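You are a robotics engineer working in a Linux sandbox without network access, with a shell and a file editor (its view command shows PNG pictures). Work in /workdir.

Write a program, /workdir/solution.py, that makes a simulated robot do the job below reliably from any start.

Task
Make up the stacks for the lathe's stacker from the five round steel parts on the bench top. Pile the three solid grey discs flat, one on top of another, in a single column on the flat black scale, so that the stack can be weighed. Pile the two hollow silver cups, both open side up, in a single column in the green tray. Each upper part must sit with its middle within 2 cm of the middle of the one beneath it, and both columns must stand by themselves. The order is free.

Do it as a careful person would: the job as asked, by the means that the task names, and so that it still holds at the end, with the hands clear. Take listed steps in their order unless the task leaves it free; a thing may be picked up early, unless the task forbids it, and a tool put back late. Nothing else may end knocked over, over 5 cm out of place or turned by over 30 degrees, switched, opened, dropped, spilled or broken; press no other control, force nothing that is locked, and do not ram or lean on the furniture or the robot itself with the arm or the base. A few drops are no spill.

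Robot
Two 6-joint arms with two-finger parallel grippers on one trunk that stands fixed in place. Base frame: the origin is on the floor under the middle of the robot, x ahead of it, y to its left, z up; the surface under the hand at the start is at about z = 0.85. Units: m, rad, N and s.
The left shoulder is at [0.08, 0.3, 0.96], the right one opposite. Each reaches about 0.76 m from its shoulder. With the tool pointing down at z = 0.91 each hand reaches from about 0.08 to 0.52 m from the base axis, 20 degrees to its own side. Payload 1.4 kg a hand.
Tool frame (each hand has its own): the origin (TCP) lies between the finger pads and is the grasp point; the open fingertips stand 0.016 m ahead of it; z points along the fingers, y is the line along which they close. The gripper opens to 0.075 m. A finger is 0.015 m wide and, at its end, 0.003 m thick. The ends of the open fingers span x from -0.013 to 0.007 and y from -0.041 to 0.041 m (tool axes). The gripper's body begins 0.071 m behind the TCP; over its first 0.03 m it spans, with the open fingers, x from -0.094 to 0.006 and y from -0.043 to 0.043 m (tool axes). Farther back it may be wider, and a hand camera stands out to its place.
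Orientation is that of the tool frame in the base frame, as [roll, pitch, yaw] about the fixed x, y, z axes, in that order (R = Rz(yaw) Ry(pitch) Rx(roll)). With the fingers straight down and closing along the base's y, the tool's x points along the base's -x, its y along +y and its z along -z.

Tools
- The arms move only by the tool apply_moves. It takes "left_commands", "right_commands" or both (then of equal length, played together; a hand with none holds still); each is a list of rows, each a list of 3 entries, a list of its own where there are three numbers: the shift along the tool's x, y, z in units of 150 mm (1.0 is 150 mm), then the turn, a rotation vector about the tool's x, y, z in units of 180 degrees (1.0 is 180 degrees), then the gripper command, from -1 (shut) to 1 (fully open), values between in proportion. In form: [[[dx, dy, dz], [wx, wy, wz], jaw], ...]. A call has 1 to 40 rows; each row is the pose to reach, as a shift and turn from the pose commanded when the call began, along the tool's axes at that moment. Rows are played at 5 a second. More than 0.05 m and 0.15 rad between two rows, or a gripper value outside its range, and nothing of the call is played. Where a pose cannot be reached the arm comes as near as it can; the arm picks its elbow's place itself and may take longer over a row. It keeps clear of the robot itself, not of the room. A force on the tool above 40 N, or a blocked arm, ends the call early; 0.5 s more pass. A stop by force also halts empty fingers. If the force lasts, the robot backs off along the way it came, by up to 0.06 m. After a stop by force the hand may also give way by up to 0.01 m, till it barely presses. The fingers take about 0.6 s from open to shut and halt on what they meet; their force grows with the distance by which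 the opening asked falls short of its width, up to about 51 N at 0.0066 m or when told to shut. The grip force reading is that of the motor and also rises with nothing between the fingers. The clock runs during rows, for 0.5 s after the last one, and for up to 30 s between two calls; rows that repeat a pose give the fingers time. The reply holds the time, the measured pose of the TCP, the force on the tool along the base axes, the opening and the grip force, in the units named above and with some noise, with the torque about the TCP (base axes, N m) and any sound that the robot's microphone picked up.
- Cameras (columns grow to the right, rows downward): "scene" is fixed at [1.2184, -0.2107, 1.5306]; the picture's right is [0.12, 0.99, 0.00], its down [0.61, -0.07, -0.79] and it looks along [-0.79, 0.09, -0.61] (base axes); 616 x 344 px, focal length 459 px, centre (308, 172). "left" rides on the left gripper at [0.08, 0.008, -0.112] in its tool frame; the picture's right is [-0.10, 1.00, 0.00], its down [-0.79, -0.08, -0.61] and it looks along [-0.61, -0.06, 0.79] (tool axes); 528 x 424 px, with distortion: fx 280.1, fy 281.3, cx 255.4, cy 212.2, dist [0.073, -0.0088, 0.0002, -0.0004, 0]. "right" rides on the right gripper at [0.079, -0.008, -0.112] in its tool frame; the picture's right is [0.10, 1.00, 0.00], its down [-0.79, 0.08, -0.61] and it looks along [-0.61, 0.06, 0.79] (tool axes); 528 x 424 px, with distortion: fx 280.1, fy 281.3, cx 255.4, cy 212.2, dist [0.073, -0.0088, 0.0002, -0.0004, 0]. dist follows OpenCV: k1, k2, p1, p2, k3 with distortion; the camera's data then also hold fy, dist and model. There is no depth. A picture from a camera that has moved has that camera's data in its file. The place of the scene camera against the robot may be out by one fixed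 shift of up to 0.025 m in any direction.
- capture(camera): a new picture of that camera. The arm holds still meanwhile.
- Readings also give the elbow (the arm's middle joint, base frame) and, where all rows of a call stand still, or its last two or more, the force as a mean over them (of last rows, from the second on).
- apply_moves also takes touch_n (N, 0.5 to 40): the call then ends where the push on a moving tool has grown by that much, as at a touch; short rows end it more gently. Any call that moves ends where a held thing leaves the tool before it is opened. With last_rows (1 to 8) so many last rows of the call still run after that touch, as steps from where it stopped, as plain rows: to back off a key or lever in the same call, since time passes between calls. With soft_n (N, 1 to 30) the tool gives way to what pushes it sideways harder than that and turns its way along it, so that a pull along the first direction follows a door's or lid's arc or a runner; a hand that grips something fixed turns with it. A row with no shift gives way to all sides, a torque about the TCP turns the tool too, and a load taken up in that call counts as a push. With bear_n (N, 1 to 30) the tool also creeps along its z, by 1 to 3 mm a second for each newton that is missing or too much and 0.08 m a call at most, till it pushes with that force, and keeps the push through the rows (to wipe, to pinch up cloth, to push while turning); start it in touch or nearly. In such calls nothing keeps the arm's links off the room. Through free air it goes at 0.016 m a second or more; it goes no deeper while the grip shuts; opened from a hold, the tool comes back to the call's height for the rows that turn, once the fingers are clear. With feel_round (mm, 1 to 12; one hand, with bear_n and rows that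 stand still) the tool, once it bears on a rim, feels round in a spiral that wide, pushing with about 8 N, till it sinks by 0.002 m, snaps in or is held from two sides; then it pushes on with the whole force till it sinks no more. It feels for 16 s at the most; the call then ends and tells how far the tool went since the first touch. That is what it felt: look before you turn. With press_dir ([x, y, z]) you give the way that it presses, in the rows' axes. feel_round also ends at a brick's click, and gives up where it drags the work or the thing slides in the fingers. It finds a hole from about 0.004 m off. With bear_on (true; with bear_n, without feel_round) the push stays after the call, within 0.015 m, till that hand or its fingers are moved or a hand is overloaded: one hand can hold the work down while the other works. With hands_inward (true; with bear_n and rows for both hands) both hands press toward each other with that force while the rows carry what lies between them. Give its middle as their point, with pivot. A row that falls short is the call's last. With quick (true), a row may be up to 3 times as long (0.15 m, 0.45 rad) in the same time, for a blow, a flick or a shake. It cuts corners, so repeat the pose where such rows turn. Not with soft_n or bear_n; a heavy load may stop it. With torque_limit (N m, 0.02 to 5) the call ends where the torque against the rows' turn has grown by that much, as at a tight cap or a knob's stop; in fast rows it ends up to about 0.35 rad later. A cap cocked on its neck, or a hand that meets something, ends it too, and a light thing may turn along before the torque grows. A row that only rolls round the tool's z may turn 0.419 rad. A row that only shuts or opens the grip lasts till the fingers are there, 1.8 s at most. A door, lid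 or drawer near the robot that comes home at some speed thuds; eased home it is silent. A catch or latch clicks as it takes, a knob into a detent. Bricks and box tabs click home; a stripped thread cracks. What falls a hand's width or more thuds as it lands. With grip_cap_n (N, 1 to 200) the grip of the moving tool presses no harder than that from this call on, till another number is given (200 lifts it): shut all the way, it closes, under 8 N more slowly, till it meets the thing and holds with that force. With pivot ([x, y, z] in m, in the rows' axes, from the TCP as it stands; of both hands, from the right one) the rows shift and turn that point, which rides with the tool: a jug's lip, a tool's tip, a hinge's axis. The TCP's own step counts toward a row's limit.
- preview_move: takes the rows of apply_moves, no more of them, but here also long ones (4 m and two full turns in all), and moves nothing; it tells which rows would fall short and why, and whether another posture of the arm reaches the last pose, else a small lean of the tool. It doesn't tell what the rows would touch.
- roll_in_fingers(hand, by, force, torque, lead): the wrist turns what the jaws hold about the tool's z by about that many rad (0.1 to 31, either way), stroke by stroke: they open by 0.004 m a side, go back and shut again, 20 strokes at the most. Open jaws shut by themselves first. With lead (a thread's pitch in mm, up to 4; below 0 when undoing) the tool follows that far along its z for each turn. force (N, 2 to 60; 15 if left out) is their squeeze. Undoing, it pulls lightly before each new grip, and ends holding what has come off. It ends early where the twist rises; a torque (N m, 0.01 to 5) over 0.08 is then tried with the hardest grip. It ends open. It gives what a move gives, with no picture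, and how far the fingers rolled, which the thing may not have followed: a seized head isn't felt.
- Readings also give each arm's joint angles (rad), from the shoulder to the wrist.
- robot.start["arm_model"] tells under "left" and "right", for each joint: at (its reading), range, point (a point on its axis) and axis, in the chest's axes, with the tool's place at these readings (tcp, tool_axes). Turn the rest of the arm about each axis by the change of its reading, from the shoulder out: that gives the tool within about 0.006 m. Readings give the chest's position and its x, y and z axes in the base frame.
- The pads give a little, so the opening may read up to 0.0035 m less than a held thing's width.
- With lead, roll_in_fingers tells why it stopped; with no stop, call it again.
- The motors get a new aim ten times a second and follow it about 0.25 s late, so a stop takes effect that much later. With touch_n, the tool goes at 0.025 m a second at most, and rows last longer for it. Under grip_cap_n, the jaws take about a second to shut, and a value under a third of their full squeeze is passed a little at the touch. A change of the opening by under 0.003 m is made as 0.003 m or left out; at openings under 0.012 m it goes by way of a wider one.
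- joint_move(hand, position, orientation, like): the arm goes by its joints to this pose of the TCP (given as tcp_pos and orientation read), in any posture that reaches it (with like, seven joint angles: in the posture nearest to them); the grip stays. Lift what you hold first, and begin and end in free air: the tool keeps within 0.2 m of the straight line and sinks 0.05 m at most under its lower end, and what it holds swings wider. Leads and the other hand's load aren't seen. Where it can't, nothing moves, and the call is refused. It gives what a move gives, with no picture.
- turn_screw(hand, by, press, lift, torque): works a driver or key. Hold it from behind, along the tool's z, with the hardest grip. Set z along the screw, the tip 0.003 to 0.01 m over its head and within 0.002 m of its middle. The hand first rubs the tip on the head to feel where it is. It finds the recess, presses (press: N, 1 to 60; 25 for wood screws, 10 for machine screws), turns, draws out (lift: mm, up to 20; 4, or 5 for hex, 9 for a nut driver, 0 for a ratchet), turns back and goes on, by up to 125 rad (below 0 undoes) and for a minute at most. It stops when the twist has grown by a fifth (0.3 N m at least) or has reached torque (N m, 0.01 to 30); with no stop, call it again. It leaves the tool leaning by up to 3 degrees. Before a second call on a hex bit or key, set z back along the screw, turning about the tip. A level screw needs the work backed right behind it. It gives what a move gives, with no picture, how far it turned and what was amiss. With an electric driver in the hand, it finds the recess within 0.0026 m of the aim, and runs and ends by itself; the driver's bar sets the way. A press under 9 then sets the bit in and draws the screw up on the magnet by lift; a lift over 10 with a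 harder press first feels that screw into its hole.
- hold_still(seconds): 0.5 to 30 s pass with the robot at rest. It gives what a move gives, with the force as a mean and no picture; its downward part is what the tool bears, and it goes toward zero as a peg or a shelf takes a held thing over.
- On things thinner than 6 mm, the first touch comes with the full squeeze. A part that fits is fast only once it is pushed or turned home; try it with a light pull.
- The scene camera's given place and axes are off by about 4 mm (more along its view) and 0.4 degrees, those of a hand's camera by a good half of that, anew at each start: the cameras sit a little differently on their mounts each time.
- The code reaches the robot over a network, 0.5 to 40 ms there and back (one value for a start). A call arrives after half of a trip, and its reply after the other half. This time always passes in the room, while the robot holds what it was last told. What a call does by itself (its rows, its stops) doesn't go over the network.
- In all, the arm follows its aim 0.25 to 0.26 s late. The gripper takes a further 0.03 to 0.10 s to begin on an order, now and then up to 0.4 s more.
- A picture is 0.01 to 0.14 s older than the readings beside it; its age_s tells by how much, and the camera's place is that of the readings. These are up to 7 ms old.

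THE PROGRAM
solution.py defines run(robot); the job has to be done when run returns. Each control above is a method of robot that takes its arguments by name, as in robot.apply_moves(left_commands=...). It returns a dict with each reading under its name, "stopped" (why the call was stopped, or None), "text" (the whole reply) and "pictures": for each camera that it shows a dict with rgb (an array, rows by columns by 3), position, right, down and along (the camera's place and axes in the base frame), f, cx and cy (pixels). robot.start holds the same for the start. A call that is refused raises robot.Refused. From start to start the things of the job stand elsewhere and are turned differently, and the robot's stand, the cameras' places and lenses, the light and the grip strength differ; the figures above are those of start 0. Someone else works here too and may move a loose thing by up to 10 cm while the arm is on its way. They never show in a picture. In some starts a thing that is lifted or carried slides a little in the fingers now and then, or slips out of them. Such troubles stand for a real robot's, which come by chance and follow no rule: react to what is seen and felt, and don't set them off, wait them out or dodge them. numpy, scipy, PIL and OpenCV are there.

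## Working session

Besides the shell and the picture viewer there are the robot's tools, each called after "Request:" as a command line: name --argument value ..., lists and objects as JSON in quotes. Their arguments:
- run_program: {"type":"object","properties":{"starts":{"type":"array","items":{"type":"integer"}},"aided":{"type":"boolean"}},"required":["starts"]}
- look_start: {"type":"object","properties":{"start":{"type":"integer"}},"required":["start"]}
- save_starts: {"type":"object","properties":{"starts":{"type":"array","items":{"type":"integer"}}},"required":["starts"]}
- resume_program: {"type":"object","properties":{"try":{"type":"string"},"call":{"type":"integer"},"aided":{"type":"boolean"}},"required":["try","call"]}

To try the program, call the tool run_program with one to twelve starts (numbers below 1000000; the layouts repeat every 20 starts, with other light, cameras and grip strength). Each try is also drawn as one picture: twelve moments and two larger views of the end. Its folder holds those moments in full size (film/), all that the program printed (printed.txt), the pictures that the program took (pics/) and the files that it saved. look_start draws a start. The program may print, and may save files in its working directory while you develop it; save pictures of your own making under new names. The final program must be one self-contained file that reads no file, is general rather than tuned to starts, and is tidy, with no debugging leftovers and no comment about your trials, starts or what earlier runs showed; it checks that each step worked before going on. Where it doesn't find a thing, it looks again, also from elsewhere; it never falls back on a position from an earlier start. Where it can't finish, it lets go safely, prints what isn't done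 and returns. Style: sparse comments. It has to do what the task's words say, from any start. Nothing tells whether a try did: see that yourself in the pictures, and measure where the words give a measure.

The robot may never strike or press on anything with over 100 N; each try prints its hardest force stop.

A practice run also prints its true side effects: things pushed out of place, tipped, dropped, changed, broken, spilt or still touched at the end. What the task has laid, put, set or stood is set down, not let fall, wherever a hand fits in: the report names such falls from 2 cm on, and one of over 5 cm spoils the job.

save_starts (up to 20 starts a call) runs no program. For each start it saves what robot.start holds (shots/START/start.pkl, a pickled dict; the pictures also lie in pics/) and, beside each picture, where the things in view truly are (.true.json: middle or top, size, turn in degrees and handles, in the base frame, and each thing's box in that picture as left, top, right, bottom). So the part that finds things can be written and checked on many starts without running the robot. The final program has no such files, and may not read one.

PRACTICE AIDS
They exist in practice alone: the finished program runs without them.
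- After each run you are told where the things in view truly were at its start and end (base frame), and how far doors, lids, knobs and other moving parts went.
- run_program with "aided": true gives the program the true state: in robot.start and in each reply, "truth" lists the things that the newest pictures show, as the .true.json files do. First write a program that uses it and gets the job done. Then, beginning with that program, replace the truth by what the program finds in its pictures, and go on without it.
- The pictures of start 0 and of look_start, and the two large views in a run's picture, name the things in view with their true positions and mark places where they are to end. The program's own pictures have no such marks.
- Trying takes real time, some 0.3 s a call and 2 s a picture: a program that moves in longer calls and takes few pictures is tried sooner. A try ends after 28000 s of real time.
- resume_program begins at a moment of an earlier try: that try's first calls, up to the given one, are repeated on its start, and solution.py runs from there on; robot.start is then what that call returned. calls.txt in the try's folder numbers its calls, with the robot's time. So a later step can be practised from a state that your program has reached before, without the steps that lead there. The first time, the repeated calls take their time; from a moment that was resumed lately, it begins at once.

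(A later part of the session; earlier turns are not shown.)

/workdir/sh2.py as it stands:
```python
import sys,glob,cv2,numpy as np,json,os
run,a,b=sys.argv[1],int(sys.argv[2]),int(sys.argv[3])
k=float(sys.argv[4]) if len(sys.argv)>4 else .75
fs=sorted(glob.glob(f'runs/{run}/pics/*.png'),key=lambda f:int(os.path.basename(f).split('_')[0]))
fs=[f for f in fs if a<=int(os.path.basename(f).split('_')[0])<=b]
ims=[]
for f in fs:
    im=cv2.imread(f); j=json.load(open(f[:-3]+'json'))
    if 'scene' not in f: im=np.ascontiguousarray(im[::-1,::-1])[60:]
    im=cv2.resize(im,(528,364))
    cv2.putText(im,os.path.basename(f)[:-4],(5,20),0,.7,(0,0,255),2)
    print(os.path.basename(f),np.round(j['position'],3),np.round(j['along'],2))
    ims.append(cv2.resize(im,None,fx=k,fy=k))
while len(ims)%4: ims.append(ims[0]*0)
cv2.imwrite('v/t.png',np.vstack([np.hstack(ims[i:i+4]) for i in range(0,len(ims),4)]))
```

Request:
run_program --starts '[70,71,72,73,74]'

```text
start 70: the program ran to its end; ended at 277 s after 150 calls; force stops 0; side effects: none; picture: runs/037_start70/film.png
truly, at the start (base frame, m): steel billet middle [0.44, 0.29, 0.864], turned 162.0 degrees; parts scale pan top [0.548, 0.02, 0.868], turned -90.0 degrees; steel billet middle [0.699, 0.204, 0.864], turned 154.0 degrees; steel billet middle [0.527, 0.186, 0.864], turned 64.0 degrees; turned bearing cup middle [0.477, -0.167, 0.863], turned 94.0 degrees; pass tray top [0.496, -0.441, 0.854], turned -14.0 degrees; turned bearing cup middle [0.656, -0.129, 0.863], turned -94.0 degrees; pass tray middle [0.496, -0.441, 0.877], turned -14.0 degrees; parts scale middle [0.53, 0.02, 0.859], turned -90.0 degrees; left bench drawer middle [0.582, -0.524, 0.713], slid to 0.0 (shut 0.0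, open 0.38)
truly, at the end (base frame, m): steel billet middle [0.53, 0.02, 0.882], turned 133.0 degrees; parts scale pan top [0.548, 0.02, 0.868], turned -90.0 degrees; steel billet middle [0.527, 0.02, 0.91], turned 48.0 degrees; steel billet middle [0.527, 0.019, 0.938], turned 131.0 degrees; turned bearing cup middle [0.495, -0.445, 0.867], turned 58.0 degrees; turned bearing cup middle [0.494, -0.447, 0.894], turned -126.0 degrees; pass tray middle [0.496, -0.441, 0.877], turned -14.0 degrees; parts scale tare button middle [0.444, -0.035, 0.869], slid to -0.0 (shut 0.0, open 0.002)
truly, parts that move: left bench drawer slides from 0 (shut) to 380 (open) mm: 0 at the start, 0 to 0 on the way, 0 at the end; parts scale tare button slides from 0 (shut) to 2 (open) mm: -0 at the start, -0 to -0 on the way, -0 at the end
Both columns stand.

start 71: the program ran to its end; ended at 246 s after 136 calls; force stops 0; side effects: none; picture: runs/037_start71/film.png
truly, at the start (base frame, m): steel billet middle [0.568, 0.289, 0.864], turned 49.0 degrees; parts scale pan top [0.548, 0.12, 0.868], turned -90.0 degrees; steel billet middle [0.669, 0.289, 0.864], turned -105.0 degrees; steel billet middle [0.448, 0.368, 0.864], turned -127.0 degrees; turned bearing cup middle [0.42, -0.043, 0.863], turned 83.0 degrees; pass tray top [0.481, -0.294, 0.854], turned 161.0 degrees; turned bearing cup middle [0.566, -0.084, 0.863], turned 86.0 degrees; pass tray middle [0.481, -0.294, 0.877], turned 161.0 degrees; parts scale middle [0.53, 0.12, 0.859], turned -90.0 degrees; left bench drawer middle [0.582, -0.424, 0.713], slid to 0.0 (shut 0.0, open 0.38)
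truly, at the end (base frame, m): steel billet middle [0.53, 0.119, 0.882], turned -157.0 degrees; parts scale pan top [0.548, 0.12, 0.868], turned -90.0 degrees; steel billet middle [0.528, 0.118, 0.91], turned 28.0 degrees; steel billet middle [0.523, 0.119, 0.938], turned -126.0 degrees; turned bearing cup middle [0.48, -0.297, 0.867], turned 47.0 degrees; pass tray top [0.481, -0.294, 0.854], turned 161.0 degrees; turned bearing cup middle [0.481, -0.3, 0.894], turned 63.0 degrees; pass tray middle [0.481, -0.294, 0.877], turned 161.0 degrees; parts scale tare button middle [0.444, 0.065, 0.869], slid to -0.0 (shut 0.0, open 0.002); parts scale middle [0.53, 0.12, 0.859], turned -90.0 degrees
truly, parts that move: left bench drawer slides from 0 (shut) to 380 (open) mm: 0 at the start, 0 to 0 on the way, 0 at the end; parts scale tare button slides from 0 (shut) to 2 (open) mm: -0 at the start, -0 to -0 on the way, -0 at the end
Both columns stand.

start 72: the program ran to its end; ended at 251 s after 137 calls; force stops 0; side effects: none; picture: runs/037_start72/film.png
truly, at the start (base frame, m): steel billet middle [0.495, 0.264, 0.864], turned 175.0 degrees; parts scale pan top [0.548, 0.12, 0.868], turned -90.0 degrees; steel billet middle [0.65, 0.342, 0.864], turned 0.0 degrees; steel billet middle [0.421, 0.346, 0.864], turned -92.0 degrees; turned bearing cup middle [0.434, -0.02, 0.863], turned 13.0 degrees; pass tray top [0.588, -0.403, 0.854], turned 49.0 degrees; turned bearing cup middle [0.685, -0.167, 0.863], turned -46.0 degrees; pass tray middle [0.588, -0.403, 0.877], turned 49.0 degrees; parts scale tare button middle [0.444, 0.065, 0.869], slid to -0.0 (shut 0.0, open 0.002); left bench drawer middle [0.582, -0.424, 0.713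], slid to 0.0 (shut 0.0, open 0.38); parts scale middle [0.53, 0.12, 0.859], turned -90.0 degrees
truly, at the end (base frame, m): steel billet middle [0.531, 0.119, 0.882], turned -121.0 degrees; parts scale pan top [0.548, 0.12, 0.868], turned -90.0 degrees; steel billet middle [0.53, 0.12, 0.91], turned 159.0 degrees; steel billet middle [0.528, 0.12, 0.938], turned -25.0 degrees; turned bearing cup middle [0.587, -0.407, 0.867], turned -35.0 degrees; pass tray top [0.588, -0.403, 0.854], turned 49.0 degrees; turned bearing cup middle [0.586, -0.409, 0.894], turned -100.0 degrees; parts scale tare button middle [0.444, 0.065, 0.869], slid to -0.0 (shut 0.0, open 0.002); parts scale middle [0.53, 0.12, 0.859], turned -90.0 degrees; pass tray middle [0.588, -0.403, 0.877], turned 49.0 degrees
truly, parts that move: parts scale tare button slides from 0 (shut) to 2 (open) mm: -0 at the start, -0 to -0 on the way, -0 at the end; left bench drawer slides from 0 (shut) to 380 (open) mm: 0 at the start, 0 to 0 on the way, 0 at the end
Both columns stand.

start 73: the program ran to its end; ended at 262 s after 146 calls; force stops 0; side effects: none; picture: runs/037_start73/film.png
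truly, at the start (base frame, m): steel billet middle [0.42, 0.412, 0.864], turned 17.0 degrees; parts scale pan top [0.548, 0.17, 0.868], turned -90.0 degrees; steel billet middle [0.63, 0.432, 0.864], turned -101.0 degrees; steel billet middle [0.539, 0.352, 0.864], turned -36.0 degrees; turned bearing cup middle [0.487, -0.022, 0.863], turned 6.0 degrees; pass tray top [0.555, -0.328, 0.854], turned -154.0 degrees; turned bearing cup middle [0.583, -0.065, 0.863], turned -2.0 degrees; parts scale middle [0.53, 0.17, 0.859], turned -90.0 degrees; parts scale tare button middle [0.444, 0.115, 0.869], slid to -0.0 (shut 0.0, open 0.002); pass tray middle [0.555, -0.328, 0.877], turned -154.0 degrees; left bench drawer middle [0.582, -0.374, 0.713], slid to 0.0 (shut 0.0, open 0.38)
truly, at the end (base frame, m): steel billet middle [0.531, 0.169, 0.882], turned -15.0 degrees; steel billet middle [0.531, 0.17, 0.91], turned -24.0 degrees; steel billet middle [0.53, 0.171, 0.938], turned -129.0 degrees; turned bearing cup middle [0.542, -0.335, 0.867], turned -30.0 degrees; pass tray top [0.555, -0.328, 0.854], turned -154.0 degrees; turned bearing cup middle [0.544, -0.336, 0.894], turned -26.0 degrees; parts scale tare button middle [0.444, 0.115, 0.869], slid to -0.0 (shut 0.0, open 0.002); pass tray middle [0.555, -0.328, 0.877], turned -154.0 degrees; parts scale middle [0.53, 0.17, 0.859], turned -90.0 degrees
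truly, parts that move: parts scale tare button slides from 0 (shut) to 2 (open) mm: -0 at the start, -0 to -0 on the way, -0 at the end; left bench drawer slides from 0 (shut) to 380 (open) mm: 0 at the start, 0 to 0 on the way, 0 at the end
Trying again: the disc is not where it was
Both columns stand.

start 74: the program ran to its end; ended at 257 s after 143 calls; force stops 0; side effects: none; picture: runs/037_start74/film.png
truly, at the start (base frame, m): steel billet middle [0.414, 0.309, 0.864], turned -125.0 degrees; parts scale pan top [0.548, 0.12, 0.868], turned -90.0 degrees; steel billet middle [0.695, 0.255, 0.864], turned -6.0 degrees; steel billet middle [0.537, 0.379, 0.864], turned 45.0 degrees; turned bearing cup middle [0.503, -0.021, 0.863], turned -67.0 degrees; pass tray top [0.512, -0.328, 0.854], turned 144.0 degrees; turned bearing cup middle [0.631, -0.047, 0.863], turned 110.0 degrees; pass tray middle [0.512, -0.328, 0.877], turned 144.0 degrees; left bench drawer middle [0.582, -0.424, 0.713], slid to 0.0 (shut 0.0, open 0.38)
truly, at the end (base frame, m): steel billet middle [0.531, 0.119, 0.882], turned -148.0 degrees; parts scale pan top [0.548, 0.12, 0.868], turned -90.0 degrees; steel billet middle [0.526, 0.119, 0.91], turned 15.0 degrees; steel billet middle [0.525, 0.118, 0.938], turned -24.0 degrees; turned bearing cup middle [0.51, -0.33, 0.867], turned -103.0 degrees; pass tray top [0.512, -0.328, 0.854], turned 144.0 degrees; turned bearing cup middle [0.51, -0.331, 0.894], turned 82.0 degrees; pass tray middle [0.512, -0.328, 0.877], turned 144.0 degrees; parts scale tare button middle [0.444, 0.065, 0.869], slid to -0.0 (shut 0.0, open 0.002); parts scale middle [0.53, 0.12, 0.859], turned -90.0 degrees
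truly, parts that move: left bench drawer slides from 0 (shut) to 380 (open) mm: 0 at the start, 0 to 0 on the way, 0 at the end; parts scale tare button slides from 0 (shut) to 2 (open) mm: -0 at the start, -0 to -0 on the way, -0 at the end
Both columns stand.
```

Request:
run_program --starts '[75,76,77,78,79]'

```text
start 75: the program ran to its end; ended at 310 s after 175 calls; force stops 0; side effects: none; picture: runs/038_start75/film.png
truly, at the start (base frame, m): steel billet middle [0.378, 0.209, 0.864], turned -115.0 degrees; parts scale pan top [0.498, 0.07, 0.868], turned -90.0 degrees; steel billet middle [0.498, 0.211, 0.864], turned -69.0 degrees; steel billet middle [0.521, 0.303, 0.864], turned -160.0 degrees; turned bearing cup middle [0.373, -0.147, 0.863], turned 121.0 degrees; pass tray top [0.534, -0.372, 0.854], turned -160.0 degrees; turned bearing cup middle [0.631, -0.079, 0.863], turned 73.0 degrees; pass tray middle [0.534, -0.372, 0.877], turned -160.0 degrees; parts scale middle [0.48, 0.07, 0.859], turned -90.0 degrees; parts scale tare button middle [0.394, 0.015, 0.869], slid to -0.0 (shut 0.0, open 0.002); left bench drawer middle [0.532, -0.474, 0.713], slid to 0.0 (shut 0.0, open 0.38)
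truly, at the end (base frame, m): steel billet middle [0.485, 0.065, 0.882], turned -167.0 degrees; parts scale pan top [0.498, 0.07, 0.868], turned -90.0 degrees; steel billet middle [0.482, 0.064, 0.91], turned -85.0 degrees; steel billet middle [0.477, 0.067, 0.938], turned 177.0 degrees; turned bearing cup middle [0.527, -0.377, 0.867], turned 91.0 degrees; pass tray top [0.534, -0.372, 0.854], turned -160.0 degrees; turned bearing cup middle [0.527, -0.379, 0.894], turned 35.0 degrees; pass tray middle [0.534, -0.372, 0.877], turned -160.0 degrees; parts scale tare button middle [0.394, 0.015, 0.869], slid to -0.0 (shut 0.0, open 0.002); parts scale middle [0.48, 0.07, 0.859], turned -90.0 degrees
truly, parts that move: parts scale tare button slides from 0 (shut) to 2 (open) mm: -0 at the start, -0 to -0 on the way, -0 at the end; left bench drawer slides from 0 (shut) to 380 (open) mm: 0 at the start, 0 to 0 on the way, 0 at the end
Trying again: stopped in row 8 (right hand): the held thing left the tool; the commanded pose is now the measured one
Trying again: stopped in row 9 (right hand): the held thing left the tool; the commanded pose is now the measured one
Trying again: the disc is not where it was
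Both columns stand.

start 76: the program ran to its end; ended at 249 s after 136 calls; force stops 0; side effects: none; picture: runs/038_start76/film.png
truly, at the start (base frame, m): steel billet middle [0.511, 0.223, 0.864], turned -125.0 degrees; parts scale pan top [0.498, 0.07, 0.868], turned -90.0 degrees; steel billet middle [0.651, 0.173, 0.864], turned -57.0 degrees; steel billet middle [0.488, 0.338, 0.864], turned -82.0 degrees; turned bearing cup middle [0.363, -0.07, 0.863], turned 15.0 degrees; pass tray top [0.552, -0.321, 0.854], turned 32.0 degrees; turned bearing cup middle [0.632, -0.133, 0.863], turned 105.0 degrees; parts scale middle [0.48, 0.07, 0.859], turned -90.0 degrees; pass tray middle [0.552, -0.321, 0.877], turned 32.0 degrees; left bench drawer middle [0.532, -0.474, 0.713], slid to 0.0 (shut 0.0, open 0.38)
truly, at the end (base frame, m): steel billet middle [0.478, 0.069, 0.882], turned -114.0 degrees; parts scale pan top [0.498, 0.07, 0.868], turned -90.0 degrees; steel billet middle [0.475, 0.07, 0.91], turned -142.0 degrees; steel billet middle [0.473, 0.071, 0.938], turned -74.0 degrees; turned bearing cup middle [0.547, -0.326, 0.867], turned -25.0 degrees; pass tray top [0.552, -0.321, 0.854], turned 32.0 degrees; turned bearing cup middle [0.547, -0.327, 0.894], turned 85.0 degrees; pass tray middle [0.552, -0.321, 0.877], turned 32.0 degrees; parts scale tare button middle [0.394, 0.015, 0.869], slid to -0.0 (shut 0.0, open 0.002); parts scale middle [0.48, 0.07, 0.859], turned -90.0 degrees
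truly, parts that move: left bench drawer slides from 0 (shut) to 380 (open) mm: 0 at the start, 0 to 0 on the way, 0 at the end; parts scale tare button slides from 0 (shut) to 2 (open) mm: -0 at the start, -0 to -0 on the way, -0 at the end
Both columns stand.

start 77: the program ran to its end; ended at 278 s after 152 calls; force stops 0; side effects: none; picture: runs/038_start77/film.png
truly, at the start (base frame, m): steel billet middle [0.434, 0.262, 0.864], turned 90.0 degrees; parts scale pan top [0.548, 0.12, 0.868], turned -90.0 degrees; steel billet middle [0.623, 0.293, 0.864], turned 116.0 degrees; steel billet middle [0.487, 0.39, 0.864], turned 148.0 degrees; turned bearing cup middle [0.544, -0.178, 0.863], turned -117.0 degrees; pass tray top [0.654, -0.353, 0.854], turned -161.0 degrees; turned bearing cup middle [0.474, -0.047, 0.863], turned 164.0 degrees; pass tray middle [0.654, -0.353, 0.877], turned -161.0 degrees; parts scale tare button middle [0.444, 0.065, 0.869], slid to -0.0 (shut 0.0, open 0.002); left bench drawer middle [0.582, -0.424, 0.713], slid to 0.0 (shut 0.0, open 0.38); parts scale middle [0.53, 0.12, 0.859], turned -90.0 degrees
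truly, at the end (base frame, m): steel billet middle [0.539, 0.121, 0.882], turned 45.0 degrees; parts scale pan top [0.548, 0.12, 0.868], turned -90.0 degrees; steel billet middle [0.537, 0.121, 0.91], turned 113.0 degrees; steel billet middle [0.533, 0.121, 0.938], turned 95.0 degrees; turned bearing cup middle [0.625, -0.355, 0.867], turned 111.0 degrees; pass tray top [0.654, -0.353, 0.854], turned -161.0 degrees; turned bearing cup middle [0.624, -0.356, 0.894], turned -136.0 degrees; parts scale tare button middle [0.444, 0.065, 0.869], slid to -0.0 (shut 0.0, open 0.002); parts scale middle [0.53, 0.12, 0.859], turned -90.0 degrees
truly, parts that move: parts scale tare button slides from 0 (shut) to 2 (open) mm: -0 at the start, -0 to -0 on the way, -0 at the end; left bench drawer slides from 0 (shut) to 380 (open) mm: 0 at the start, 0 to 0 on the way, 0 at the end
Trying again: the cup is not where it was
Both columns stand.

start 78: the program ran to its end; ended at 288 s after 158 calls; force stops 0; side effects: none; picture: runs/038_start78/film.png
truly, at the start (base frame, m): steel billet middle [0.455, 0.228, 0.864], turned -180.0 degrees; parts scale pan top [0.498, 0.07, 0.868], turned -90.0 degrees; steel billet middle [0.605, 0.235, 0.864], turned -155.0 degrees; steel billet middle [0.615, 0.335, 0.864], turned -98.0 degrees; turned bearing cup middle [0.442, -0.147, 0.863], turned 34.0 degrees; pass tray top [0.491, -0.314, 0.854], turned 90.0 degrees; turned bearing cup middle [0.547, -0.151, 0.863], turned -173.0 degrees; pass tray middle [0.491, -0.314, 0.877], turned 90.0 degrees; parts scale middle [0.48, 0.07, 0.859], turned -90.0 degrees; left bench drawer middle [0.532, -0.474, 0.713], slid to 0.0 (shut 0.0, open 0.38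)
truly, at the end (base frame, m): steel billet middle [0.477, 0.068, 0.882], turned 162.0 degrees; parts scale pan top [0.498, 0.07, 0.868], turned -90.0 degrees; steel billet middle [0.473, 0.069, 0.91], turned -177.0 degrees; steel billet middle [0.47, 0.07, 0.938], turned -131.0 degrees; turned bearing cup middle [0.491, -0.311, 0.867], turned -68.0 degrees; pass tray top [0.491, -0.314, 0.854], turned 89.0 degrees; turned bearing cup middle [0.491, -0.31, 0.894], turned 123.0 degrees; pass tray middle [0.491, -0.314, 0.877], turned 89.0 degrees; parts scale tare button middle [0.394, 0.015, 0.869], slid to -0.0 (shut 0.0, open 0.002); parts scale middle [0.48, 0.07, 0.859], turned -90.0 degrees
truly, parts that move: left bench drawer slides from 0 (shut) to 380 (open) mm: 0 at the start, 0 to 0 on the way, 0 at the end; parts scale tare button slides from 0 (shut) to 2 (open) mm: -0 at the start, -0 to -0 on the way, -0 at the end
Trying again: the cup is not where it was
Both columns stand.

start 79: the program ran to its end; ended at 259 s after 141 calls; force stops 0; side effects: none; picture: runs/038_start79/film.png
truly, at the start (base frame, m): steel billet middle [0.417, 0.212, 0.864], turned -140.0 degrees; parts scale pan top [0.548, 0.07, 0.868], turned -90.0 degrees; steel billet middle [0.699, 0.19, 0.864], turned 61.0 degrees; steel billet middle [0.465, 0.33, 0.864], turned -56.0 degrees; turned bearing cup middle [0.473, -0.179, 0.863], turned -165.0 degrees; pass tray top [0.531, -0.41, 0.854], turned -103.0 degrees; turned bearing cup middle [0.625, -0.161, 0.863], turned -102.0 degrees; pass tray middle [0.531, -0.41, 0.877], turned -103.0 degrees; parts scale middle [0.53, 0.07, 0.859], turned -90.0 degrees; left bench drawer middle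 [0.582, -0.474, 0.713], slid to 0.0 (shut 0.0, open 0.38)
truly, at the end (base frame, m): steel billet middle [0.544, 0.075, 0.882], turned 149.0 degrees; parts scale pan top [0.548, 0.07, 0.868], turned -90.0 degrees; steel billet middle [0.539, 0.076, 0.91], turned -85.0 degrees; steel billet middle [0.539, 0.075, 0.938], turned 45.0 degrees; turned bearing cup middle [0.533, -0.415, 0.867], turned 166.0 degrees; pass tray top [0.531, -0.41, 0.854], turned -103.0 degrees; turned bearing cup middle [0.531, -0.417, 0.894], turned -130.0 degrees; pass tray middle [0.531, -0.41, 0.877], turned -103.0 degrees; parts scale tare button middle [0.444, 0.015, 0.869], slid to -0.0 (shut 0.0, open 0.002); parts scale middle [0.53, 0.07, 0.859], turned -90.0 degrees
truly, parts that move: left bench drawer slides from 0 (shut) to 380 (open) mm: 0 at the start, 0 to 0 on the way, 0 at the end; parts scale tare button slides from 0 (shut) to 2 (open) mm: -0 at the start, -0 to -0 on the way, -0 at the end
Both columns stand.
```

```bash
cd /workdir && cmp solution.py runs/038_start79/solution.py && cmp solution.py runs/037_start70/solution.py && echo same; grep -n "#\|open(\|truth\|pickle" solution.py; python - <<'EOF'
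import cv2,glob,numpy as np
ims=[]
for d in sorted(glob.glob('runs/03[78]_start*')):
    f=sorted(glob.glob(d+'/film/*.png'))[-1]
    im=cv2.resize(cv2.imread(f),(616,344)); cv2.putText(im,d[-2:],(5,25),0,.9,(0,0,255),2); ims.append(im)
while len(ims)%3: ims.append(ims[0]*0)
cv2.imwrite('v/ends.png',np.vstack([np.hstack(ims[i:i+3]) for i in range(0,len(ims),3)]))
EOF
```

```text
same
215:# Edges of a part: radius, depth below its top, and the arc that shows (degrees from the side facing the eye).
420:        # Seen edge-on, an outline matches any straight edge.
528:# Outer edges of the open hand and its camera, in tool axes.
558:        # Places: to look at next, where a part may have tumbled, where a grasp failed, where a part was taken from.
565:    # Seeing
626:            # From afar, the distance is less sure than the height of the hand.
714:    # Planning
757:        # Far out, the hand would tilt so much that its camera met the tray's rim.
805:    # Acting
```

View /workdir/v/ends.png

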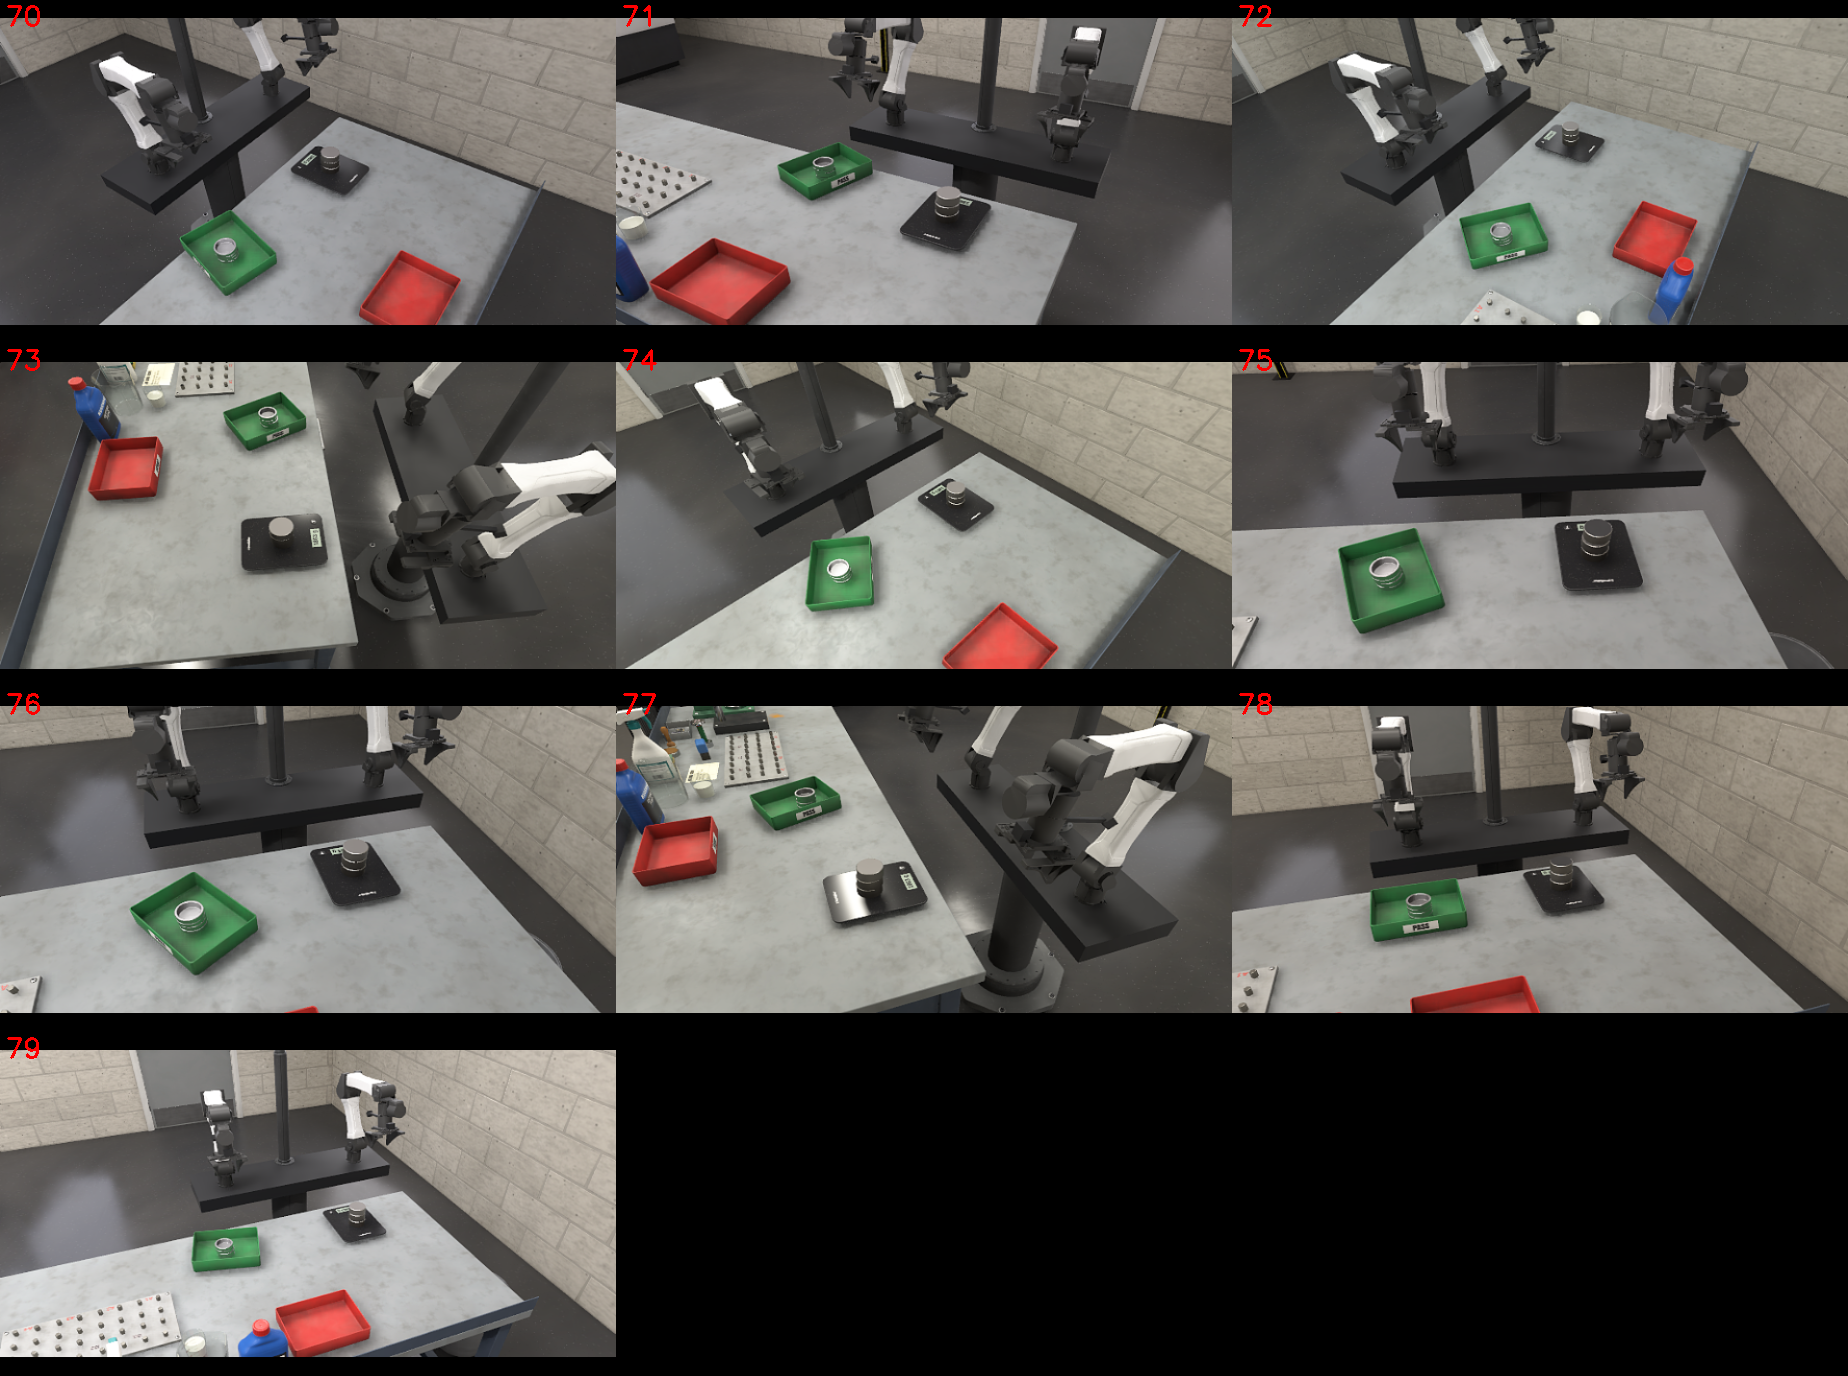

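```bash
cd /workdir && python sh2.py 038_start75 11 105 0.6 >/dev/null
```

```text
(no output)
```

View /workdir/v/t.png

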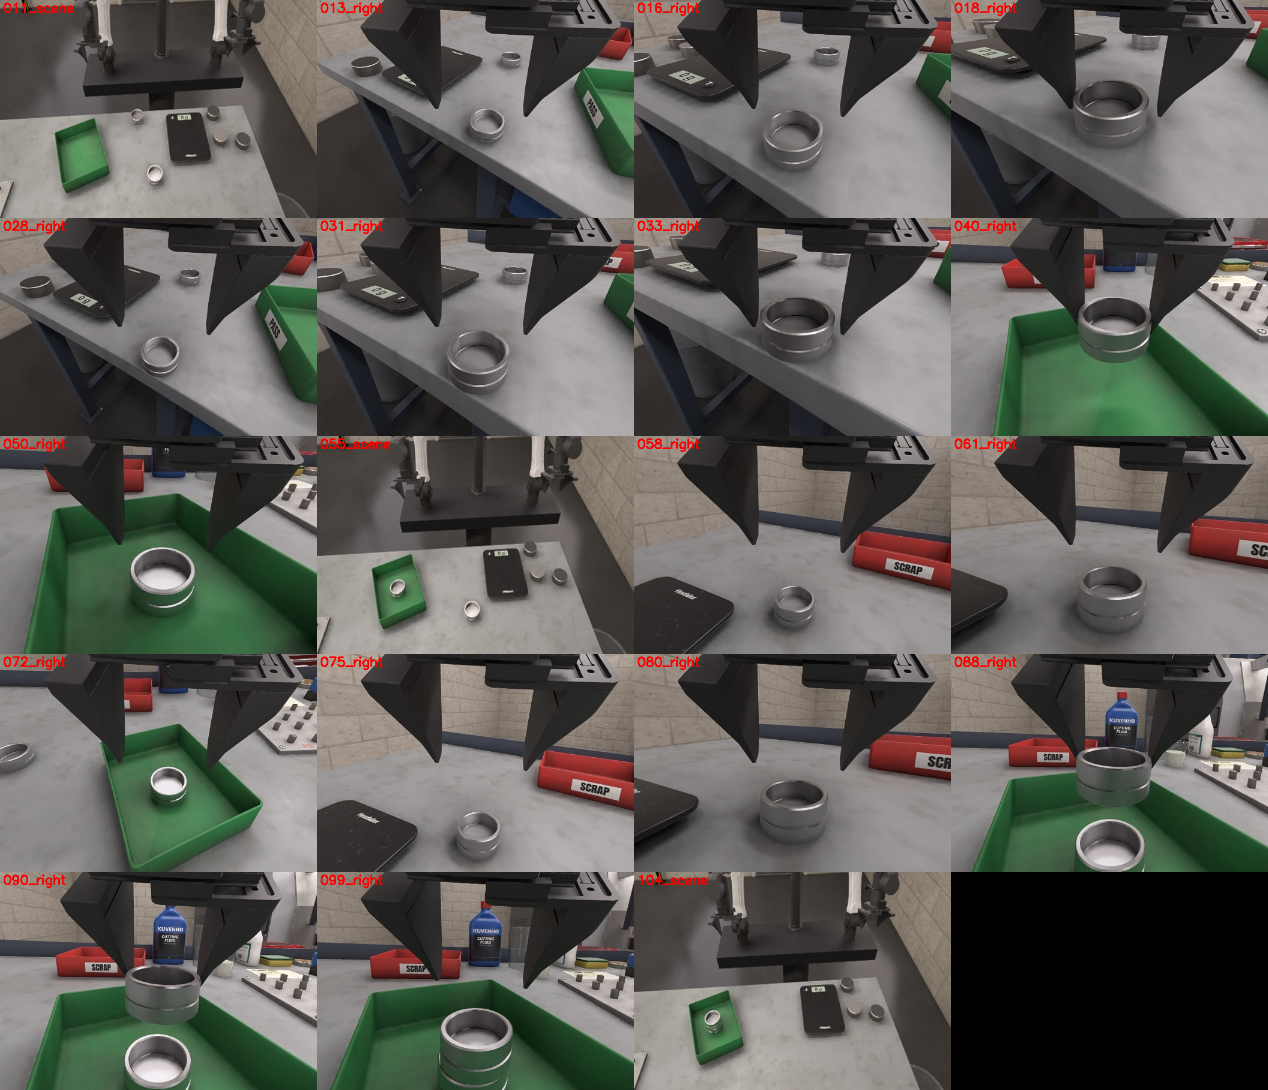

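Request:
run_program --starts '[89,87,80,82,83]'

```text
start 89: the program ran to its end; ended at 254 s after 136 calls; force stops 0; side effects: none; picture: runs/039_start89/film.png
truly, at the start (base frame, m): steel billet middle [0.415, 0.273, 0.864], turned 142.0 degrees; parts scale pan top [0.548, 0.12, 0.868], turned -90.0 degrees; steel billet middle [0.548, 0.273, 0.864], turned 42.0 degrees; steel billet middle [0.506, 0.39, 0.864], turned 106.0 degrees; turned bearing cup middle [0.473, -0.126, 0.863], turned 180.0 degrees; pass tray top [0.596, -0.407, 0.854], turned 32.0 degrees; turned bearing cup middle [0.627, -0.052, 0.863], turned 53.0 degrees; pass tray middle [0.596, -0.407, 0.877], turned 32.0 degrees; left bench drawer middle [0.582, -0.424, 0.713], slid to 0.0 (shut 0.0, open 0.38); parts scale tare button middle [0.444, 0.065, 0.869], slid to -0.0 (shut 0.0, open 0.002); parts scale middle [0.53, 0.12, 0.859], turned -90.0 degrees
truly, at the end (base frame, m): steel billet middle [0.531, 0.119, 0.882], turned 126.0 degrees; parts scale pan top [0.548, 0.12, 0.868], turned -90.0 degrees; steel billet middle [0.529, 0.12, 0.91], turned 73.0 degrees; steel billet middle [0.52, 0.122, 0.938], turned 23.0 degrees; turned bearing cup middle [0.591, -0.411, 0.867], turned 146.0 degrees; pass tray top [0.596, -0.407, 0.854], turned 32.0 degrees; turned bearing cup middle [0.59, -0.414, 0.894], turned 16.0 degrees; parts scale tare button middle [0.444, 0.065, 0.869], slid to -0.0 (shut 0.0, open 0.002); parts scale middle [0.53, 0.12, 0.859], turned -90.0 degrees; pass tray middle [0.596, -0.407, 0.877], turned 32.0 degrees
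truly, parts that move: left bench drawer slides from 0 (shut) to 380 (open) mm: 0 at the start, 0 to 0 on the way, 0 at the end; parts scale tare button slides from 0 (shut) to 2 (open) mm: -0 at the start, -0 to -0 on the way, -0 at the end
Both columns stand.

start 87: the program ran to its end; ended at 317 s after 173 calls; force stops 0; side effects: none; picture: runs/039_start87/film.png
truly, at the start (base frame, m): steel billet middle [0.477, 0.169, 0.864], turned 89.0 degrees; parts scale pan top [0.548, 0.02, 0.868], turned -90.0 degrees; steel billet middle [0.662, 0.159, 0.864], turned 76.0 degrees; steel billet middle [0.611, 0.281, 0.864], turned -68.0 degrees; turned bearing cup middle [0.511, -0.136, 0.863], turned 37.0 degrees; pass tray top [0.489, -0.518, 0.854], turned 173.0 degrees; turned bearing cup middle [0.693, -0.206, 0.863], turned 95.0 degrees; pass tray middle [0.489, -0.518, 0.877], turned 173.0 degrees; parts scale middle [0.53, 0.02, 0.859], turned -90.0 degrees; left bench drawer middle [0.582, -0.524, 0.713], slid to 0.0 (shut 0.0, open 0.38)
truly, at the end (base frame, m): steel billet middle [0.536, 0.015, 0.882], turned 73.0 degrees; parts scale pan top [0.548, 0.02, 0.868], turned -90.0 degrees; steel billet middle [0.534, 0.015, 0.91], turned -98.0 degrees; steel billet middle [0.532, 0.015, 0.938], turned 58.0 degrees; turned bearing cup middle [0.483, -0.52, 0.867], turned -24.0 degrees; pass tray top [0.489, -0.518, 0.854], turned 173.0 degrees; turned bearing cup middle [0.479, -0.525, 0.894], turned -2.0 degrees; pass tray middle [0.489, -0.518, 0.877], turned 173.0 degrees; parts scale tare button middle [0.444, -0.035, 0.869], slid to -0.0 (shut 0.0, open 0.002)
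truly, parts that move: left bench drawer slides from 0 (shut) to 380 (open) mm: 0 at the start, 0 to 0 on the way, 0 at the end; parts scale tare button slides from 0 (shut) to 2 (open) mm: -0 at the start, -0 to -0 on the way, -0 at the end
Trying again: stopped in row 4 (left hand): the held thing left the tool; the commanded pose is now the measured one
Trying again: stopped in row 9 (left hand): the held thing left the tool; the commanded pose is now the measured one
Both columns stand.

start 80: the program ran to its end; ended at 763 s after 370 calls; force stops 0; side effects: none; picture: runs/039_start80/film.png
truly, at the start (base frame, m): steel billet middle [0.572, 0.166, 0.864], turned -173.0 degrees; parts scale pan top [0.548, 0.02, 0.868], turned -90.0 degrees; steel billet middle [0.686, 0.159, 0.864], turned -104.0 degrees; steel billet middle [0.439, 0.261, 0.864], turned -125.0 degrees; turned bearing cup middle [0.499, -0.168, 0.863], turned 110.0 degrees; pass tray top [0.621, -0.403, 0.854], turned -91.0 degrees; turned bearing cup middle [0.673, -0.139, 0.863], turned 62.0 degrees; pass tray middle [0.621, -0.403, 0.877], turned -91.0 degrees; left bench drawer middle [0.582, -0.524, 0.713], slid to 0.0 (shut 0.0, open 0.38); parts scale middle [0.53, 0.02, 0.859], turned -90.0 degrees
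truly, at the end (base frame, m): steel billet middle [0.532, 0.019, 0.882], turned 171.0 degrees; parts scale pan top [0.548, 0.02, 0.868], turned -90.0 degrees; steel billet middle [0.528, 0.019, 0.91], turned -150.0 degrees; steel billet middle [0.524, 0.021, 0.938], turned -123.0 degrees; turned bearing cup middle [0.615, -0.401, 0.867], turned 102.0 degrees; pass tray top [0.621, -0.403, 0.854], turned -91.0 degrees; turned bearing cup middle [0.615, -0.401, 0.894], turned 37.0 degrees; parts scale tare button middle [0.444, -0.035, 0.869], slid to -0.0 (shut 0.0, open 0.002); pass tray middle [0.621, -0.403, 0.877], turned -91.0 degrees
truly, parts that move: left bench drawer slides from 0 (shut) to 380 (open) mm: 0 at the start, 0 to 0 on the way, 0 at the end; parts scale tare button slides from 0 (shut) to 2 (open) mm: -0 at the start, -0 to -0 on the way, -0 at the end
Trying again: the cup is not where it was
Trying again: the scale is not where it stood
Trying again: the scale is not where it stood
Trying again: the scale is not where it stood
Trying again: the scale is not where it stood
Trying again: the scale is not where it stood
Trying again: the scale is not where it stood
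Trying again: the scale is not where it stood
Trying again: the scale is not where it stood
Trying again: the scale is not where it stood
Both columns stand.

start 82: the program ran to its end; ended at 278 s after 151 calls; force stops 0; side effects: none; picture: runs/039_start82/film.png
truly, at the start (base frame, m): steel billet middle [0.408, 0.165, 0.864], turned 88.0 degrees; parts scale pan top [0.548, 0.02, 0.868], turned -90.0 degrees; steel billet middle [0.647, 0.277, 0.864], turned 55.0 degrees; steel billet middle [0.412, 0.262, 0.864], turned -117.0 degrees; turned bearing cup middle [0.461, -0.14, 0.863], turned 31.0 degrees; pass tray top [0.645, -0.313, 0.854], turned 0.0 degrees; turned bearing cup middle [0.596, -0.139, 0.863], turned -157.0 degrees; pass tray middle [0.645, -0.313, 0.877], turned 0.0 degrees; parts scale tare button middle [0.444, -0.035, 0.869], slid to -0.0 (shut 0.0, open 0.002); left bench drawer middle [0.582, -0.524, 0.713], slid to 0.0 (shut 0.0, open 0.38); parts scale middle [0.53, 0.02, 0.859], turned -90.0 degrees
truly, at the end (base frame, m): steel billet middle [0.531, 0.016, 0.882], turned -143.0 degrees; parts scale pan top [0.548, 0.02, 0.868], turned -90.0 degrees; steel billet middle [0.529, 0.016, 0.91], turned 79.0 degrees; steel billet middle [0.526, 0.016, 0.938], turned 26.0 degrees; turned bearing cup middle [0.625, -0.317, 0.867], turned 45.0 degrees; pass tray top [0.645, -0.313, 0.854], turned 0.0 degrees; turned bearing cup middle [0.624, -0.319, 0.894], turned -175.0 degrees; parts scale tare button middle [0.444, -0.035, 0.869], slid to -0.0 (shut 0.0, open 0.002); pass tray middle [0.645, -0.313, 0.877], turned 0.0 degrees
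truly, parts that move: parts scale tare button slides from 0 (shut) to 2 (open) mm: -0 at the start, -0 to -0 on the way, -0 at the end; left bench drawer slides from 0 (shut) to 380 (open) mm: 0 at the start, 0 to 0 on the way, 0 at the end
Trying again: the cup is not where it was
Both columns stand.

start 83: the program ran to its end; ended at 288 s after 155 calls; force stops 0; side effects: none; picture: runs/039_start83/film.png
truly, at the start (base frame, m): steel billet middle [0.439, 0.274, 0.864], turned -20.0 degrees; parts scale pan top [0.548, 0.12, 0.868], turned -90.0 degrees; steel billet middle [0.636, 0.329, 0.864], turned 169.0 degrees; steel billet middle [0.479, 0.365, 0.864], turned 64.0 degrees; turned bearing cup middle [0.498, -0.028, 0.863], turned 165.0 degrees; pass tray top [0.531, -0.401, 0.854], turned -55.0 degrees; turned bearing cup middle [0.532, -0.142, 0.863], turned -56.0 degrees; pass tray middle [0.531, -0.401, 0.877], turned -55.0 degrees; parts scale middle [0.53, 0.12, 0.859], turned -90.0 degrees; left bench drawer middle [0.582, -0.424, 0.713], slid to 0.0 (shut 0.0, open 0.38)
truly, at the end (base frame, m): steel billet middle [0.531, 0.118, 0.882], turned -36.0 degrees; parts scale pan top [0.548, 0.12, 0.868], turned -90.0 degrees; steel billet middle [0.529, 0.117, 0.91], turned 34.0 degrees; steel billet middle [0.526, 0.116, 0.938], turned 144.0 degrees; turned bearing cup middle [0.524, -0.405, 0.867], turned 121.0 degrees; pass tray top [0.531, -0.401, 0.854], turned -55.0 degrees; turned bearing cup middle [0.525, -0.406, 0.894], turned -91.0 degrees; pass tray middle [0.531, -0.401, 0.877], turned -55.0 degrees; parts scale tare button middle [0.444, 0.065, 0.869], slid to -0.0 (shut 0.0, open 0.002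); parts scale middle [0.53, 0.12, 0.859], turned -90.0 degrees
truly, parts that move: left bench drawer slides from 0 (shut) to 380 (open) mm: 0 at the start, 0 to 0 on the way, 0 at the end; parts scale tare button slides from 0 (shut) to 2 (open) mm: -0 at the start, -0 to -0 on the way, -0 at the end
Trying again: the cup is not where it was
Both columns stand.
```

```bash
cd /workdir; cp solution.py /tmp/sol_039.py; cp job.py /tmp/job_039.py; cp vis.py /tmp/vis_039.py; python sh2.py 039_start80 88 215 0.7
```

```text
089_left.png [0.443 0.203 0.996] [ 0.85 -0.3  -0.43]
092_left.png [0.461 0.2   0.986] [ 0.85 -0.3  -0.43]
094_left.png [0.46 0.2  0.94] [ 0.84 -0.29 -0.45]
100_left.png [0.39  0.237 0.987] [ 0.86 -0.24 -0.45]
103_left.png [0.392 0.238 1.04 ] [ 0.86 -0.24 -0.45]
120_scene.png [ 1.146 -0.848  1.791] [-0.46  0.58 -0.67]
122_left.png [0.278 0.138 1.066] [ 0.62 -0.56 -0.55]
124_left.png [0.332 0.095 0.996] [ 0.67 -0.61 -0.43]
127_left.png [0.333 0.096 0.959] [ 0.67 -0.6  -0.43]
132_left.png [0.387 0.24  0.99 ] [ 0.87 -0.25 -0.43]
135_left.png [0.386 0.24  1.038] [ 0.87 -0.25 -0.43]
151_scene.png [ 1.146 -0.848  1.791] [-0.46  0.58 -0.67]
153_left.png [0.288 0.132 1.065] [ 0.62 -0.56 -0.54]
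155_left.png [0.344 0.088 0.996] [ 0.67 -0.61 -0.41]
157_left.png [0.34  0.091 0.958] [ 0.67 -0.61 -0.44]
159_left.png [0.342 0.088 0.96 ] [ 0.67 -0.61 -0.44]
165_left.png [0.386 0.24  0.994] [ 0.86 -0.25 -0.44]
167_left.png [0.386 0.239 1.041] [ 0.86 -0.25 -0.44]
177_scene.png [ 1.146 -0.848  1.791] [-0.46  0.58 -0.67]
179_left.png [0.285 0.134 1.062] [ 0.62 -0.56 -0.55]
182_left.png [0.338 0.092 0.994] [ 0.67 -0.61 -0.42]
184_left.png [0.341 0.091 0.962] [ 0.67 -0.61 -0.42]
190_left.png [0.387 0.24  0.995] [ 0.87 -0.25 -0.43]
192_left.png [0.388 0.239 1.045] [ 0.87 -0.25 -0.42]
202_scene.png [ 1.146 -0.848  1.791] [-0.46  0.58 -0.67]
204_left.png [0.29  0.131 1.061] [ 0.62 -0.56 -0.54]
206_left.png [0.341 0.093 0.996] [ 0.68 -0.61 -0.41]
208_left.png [0.341 0.093 0.96 ] [ 0.67 -0.6  -0.43]
214_left.png [0.395 0.217 0.992] [ 0.85 -0.3  -0.42]
```

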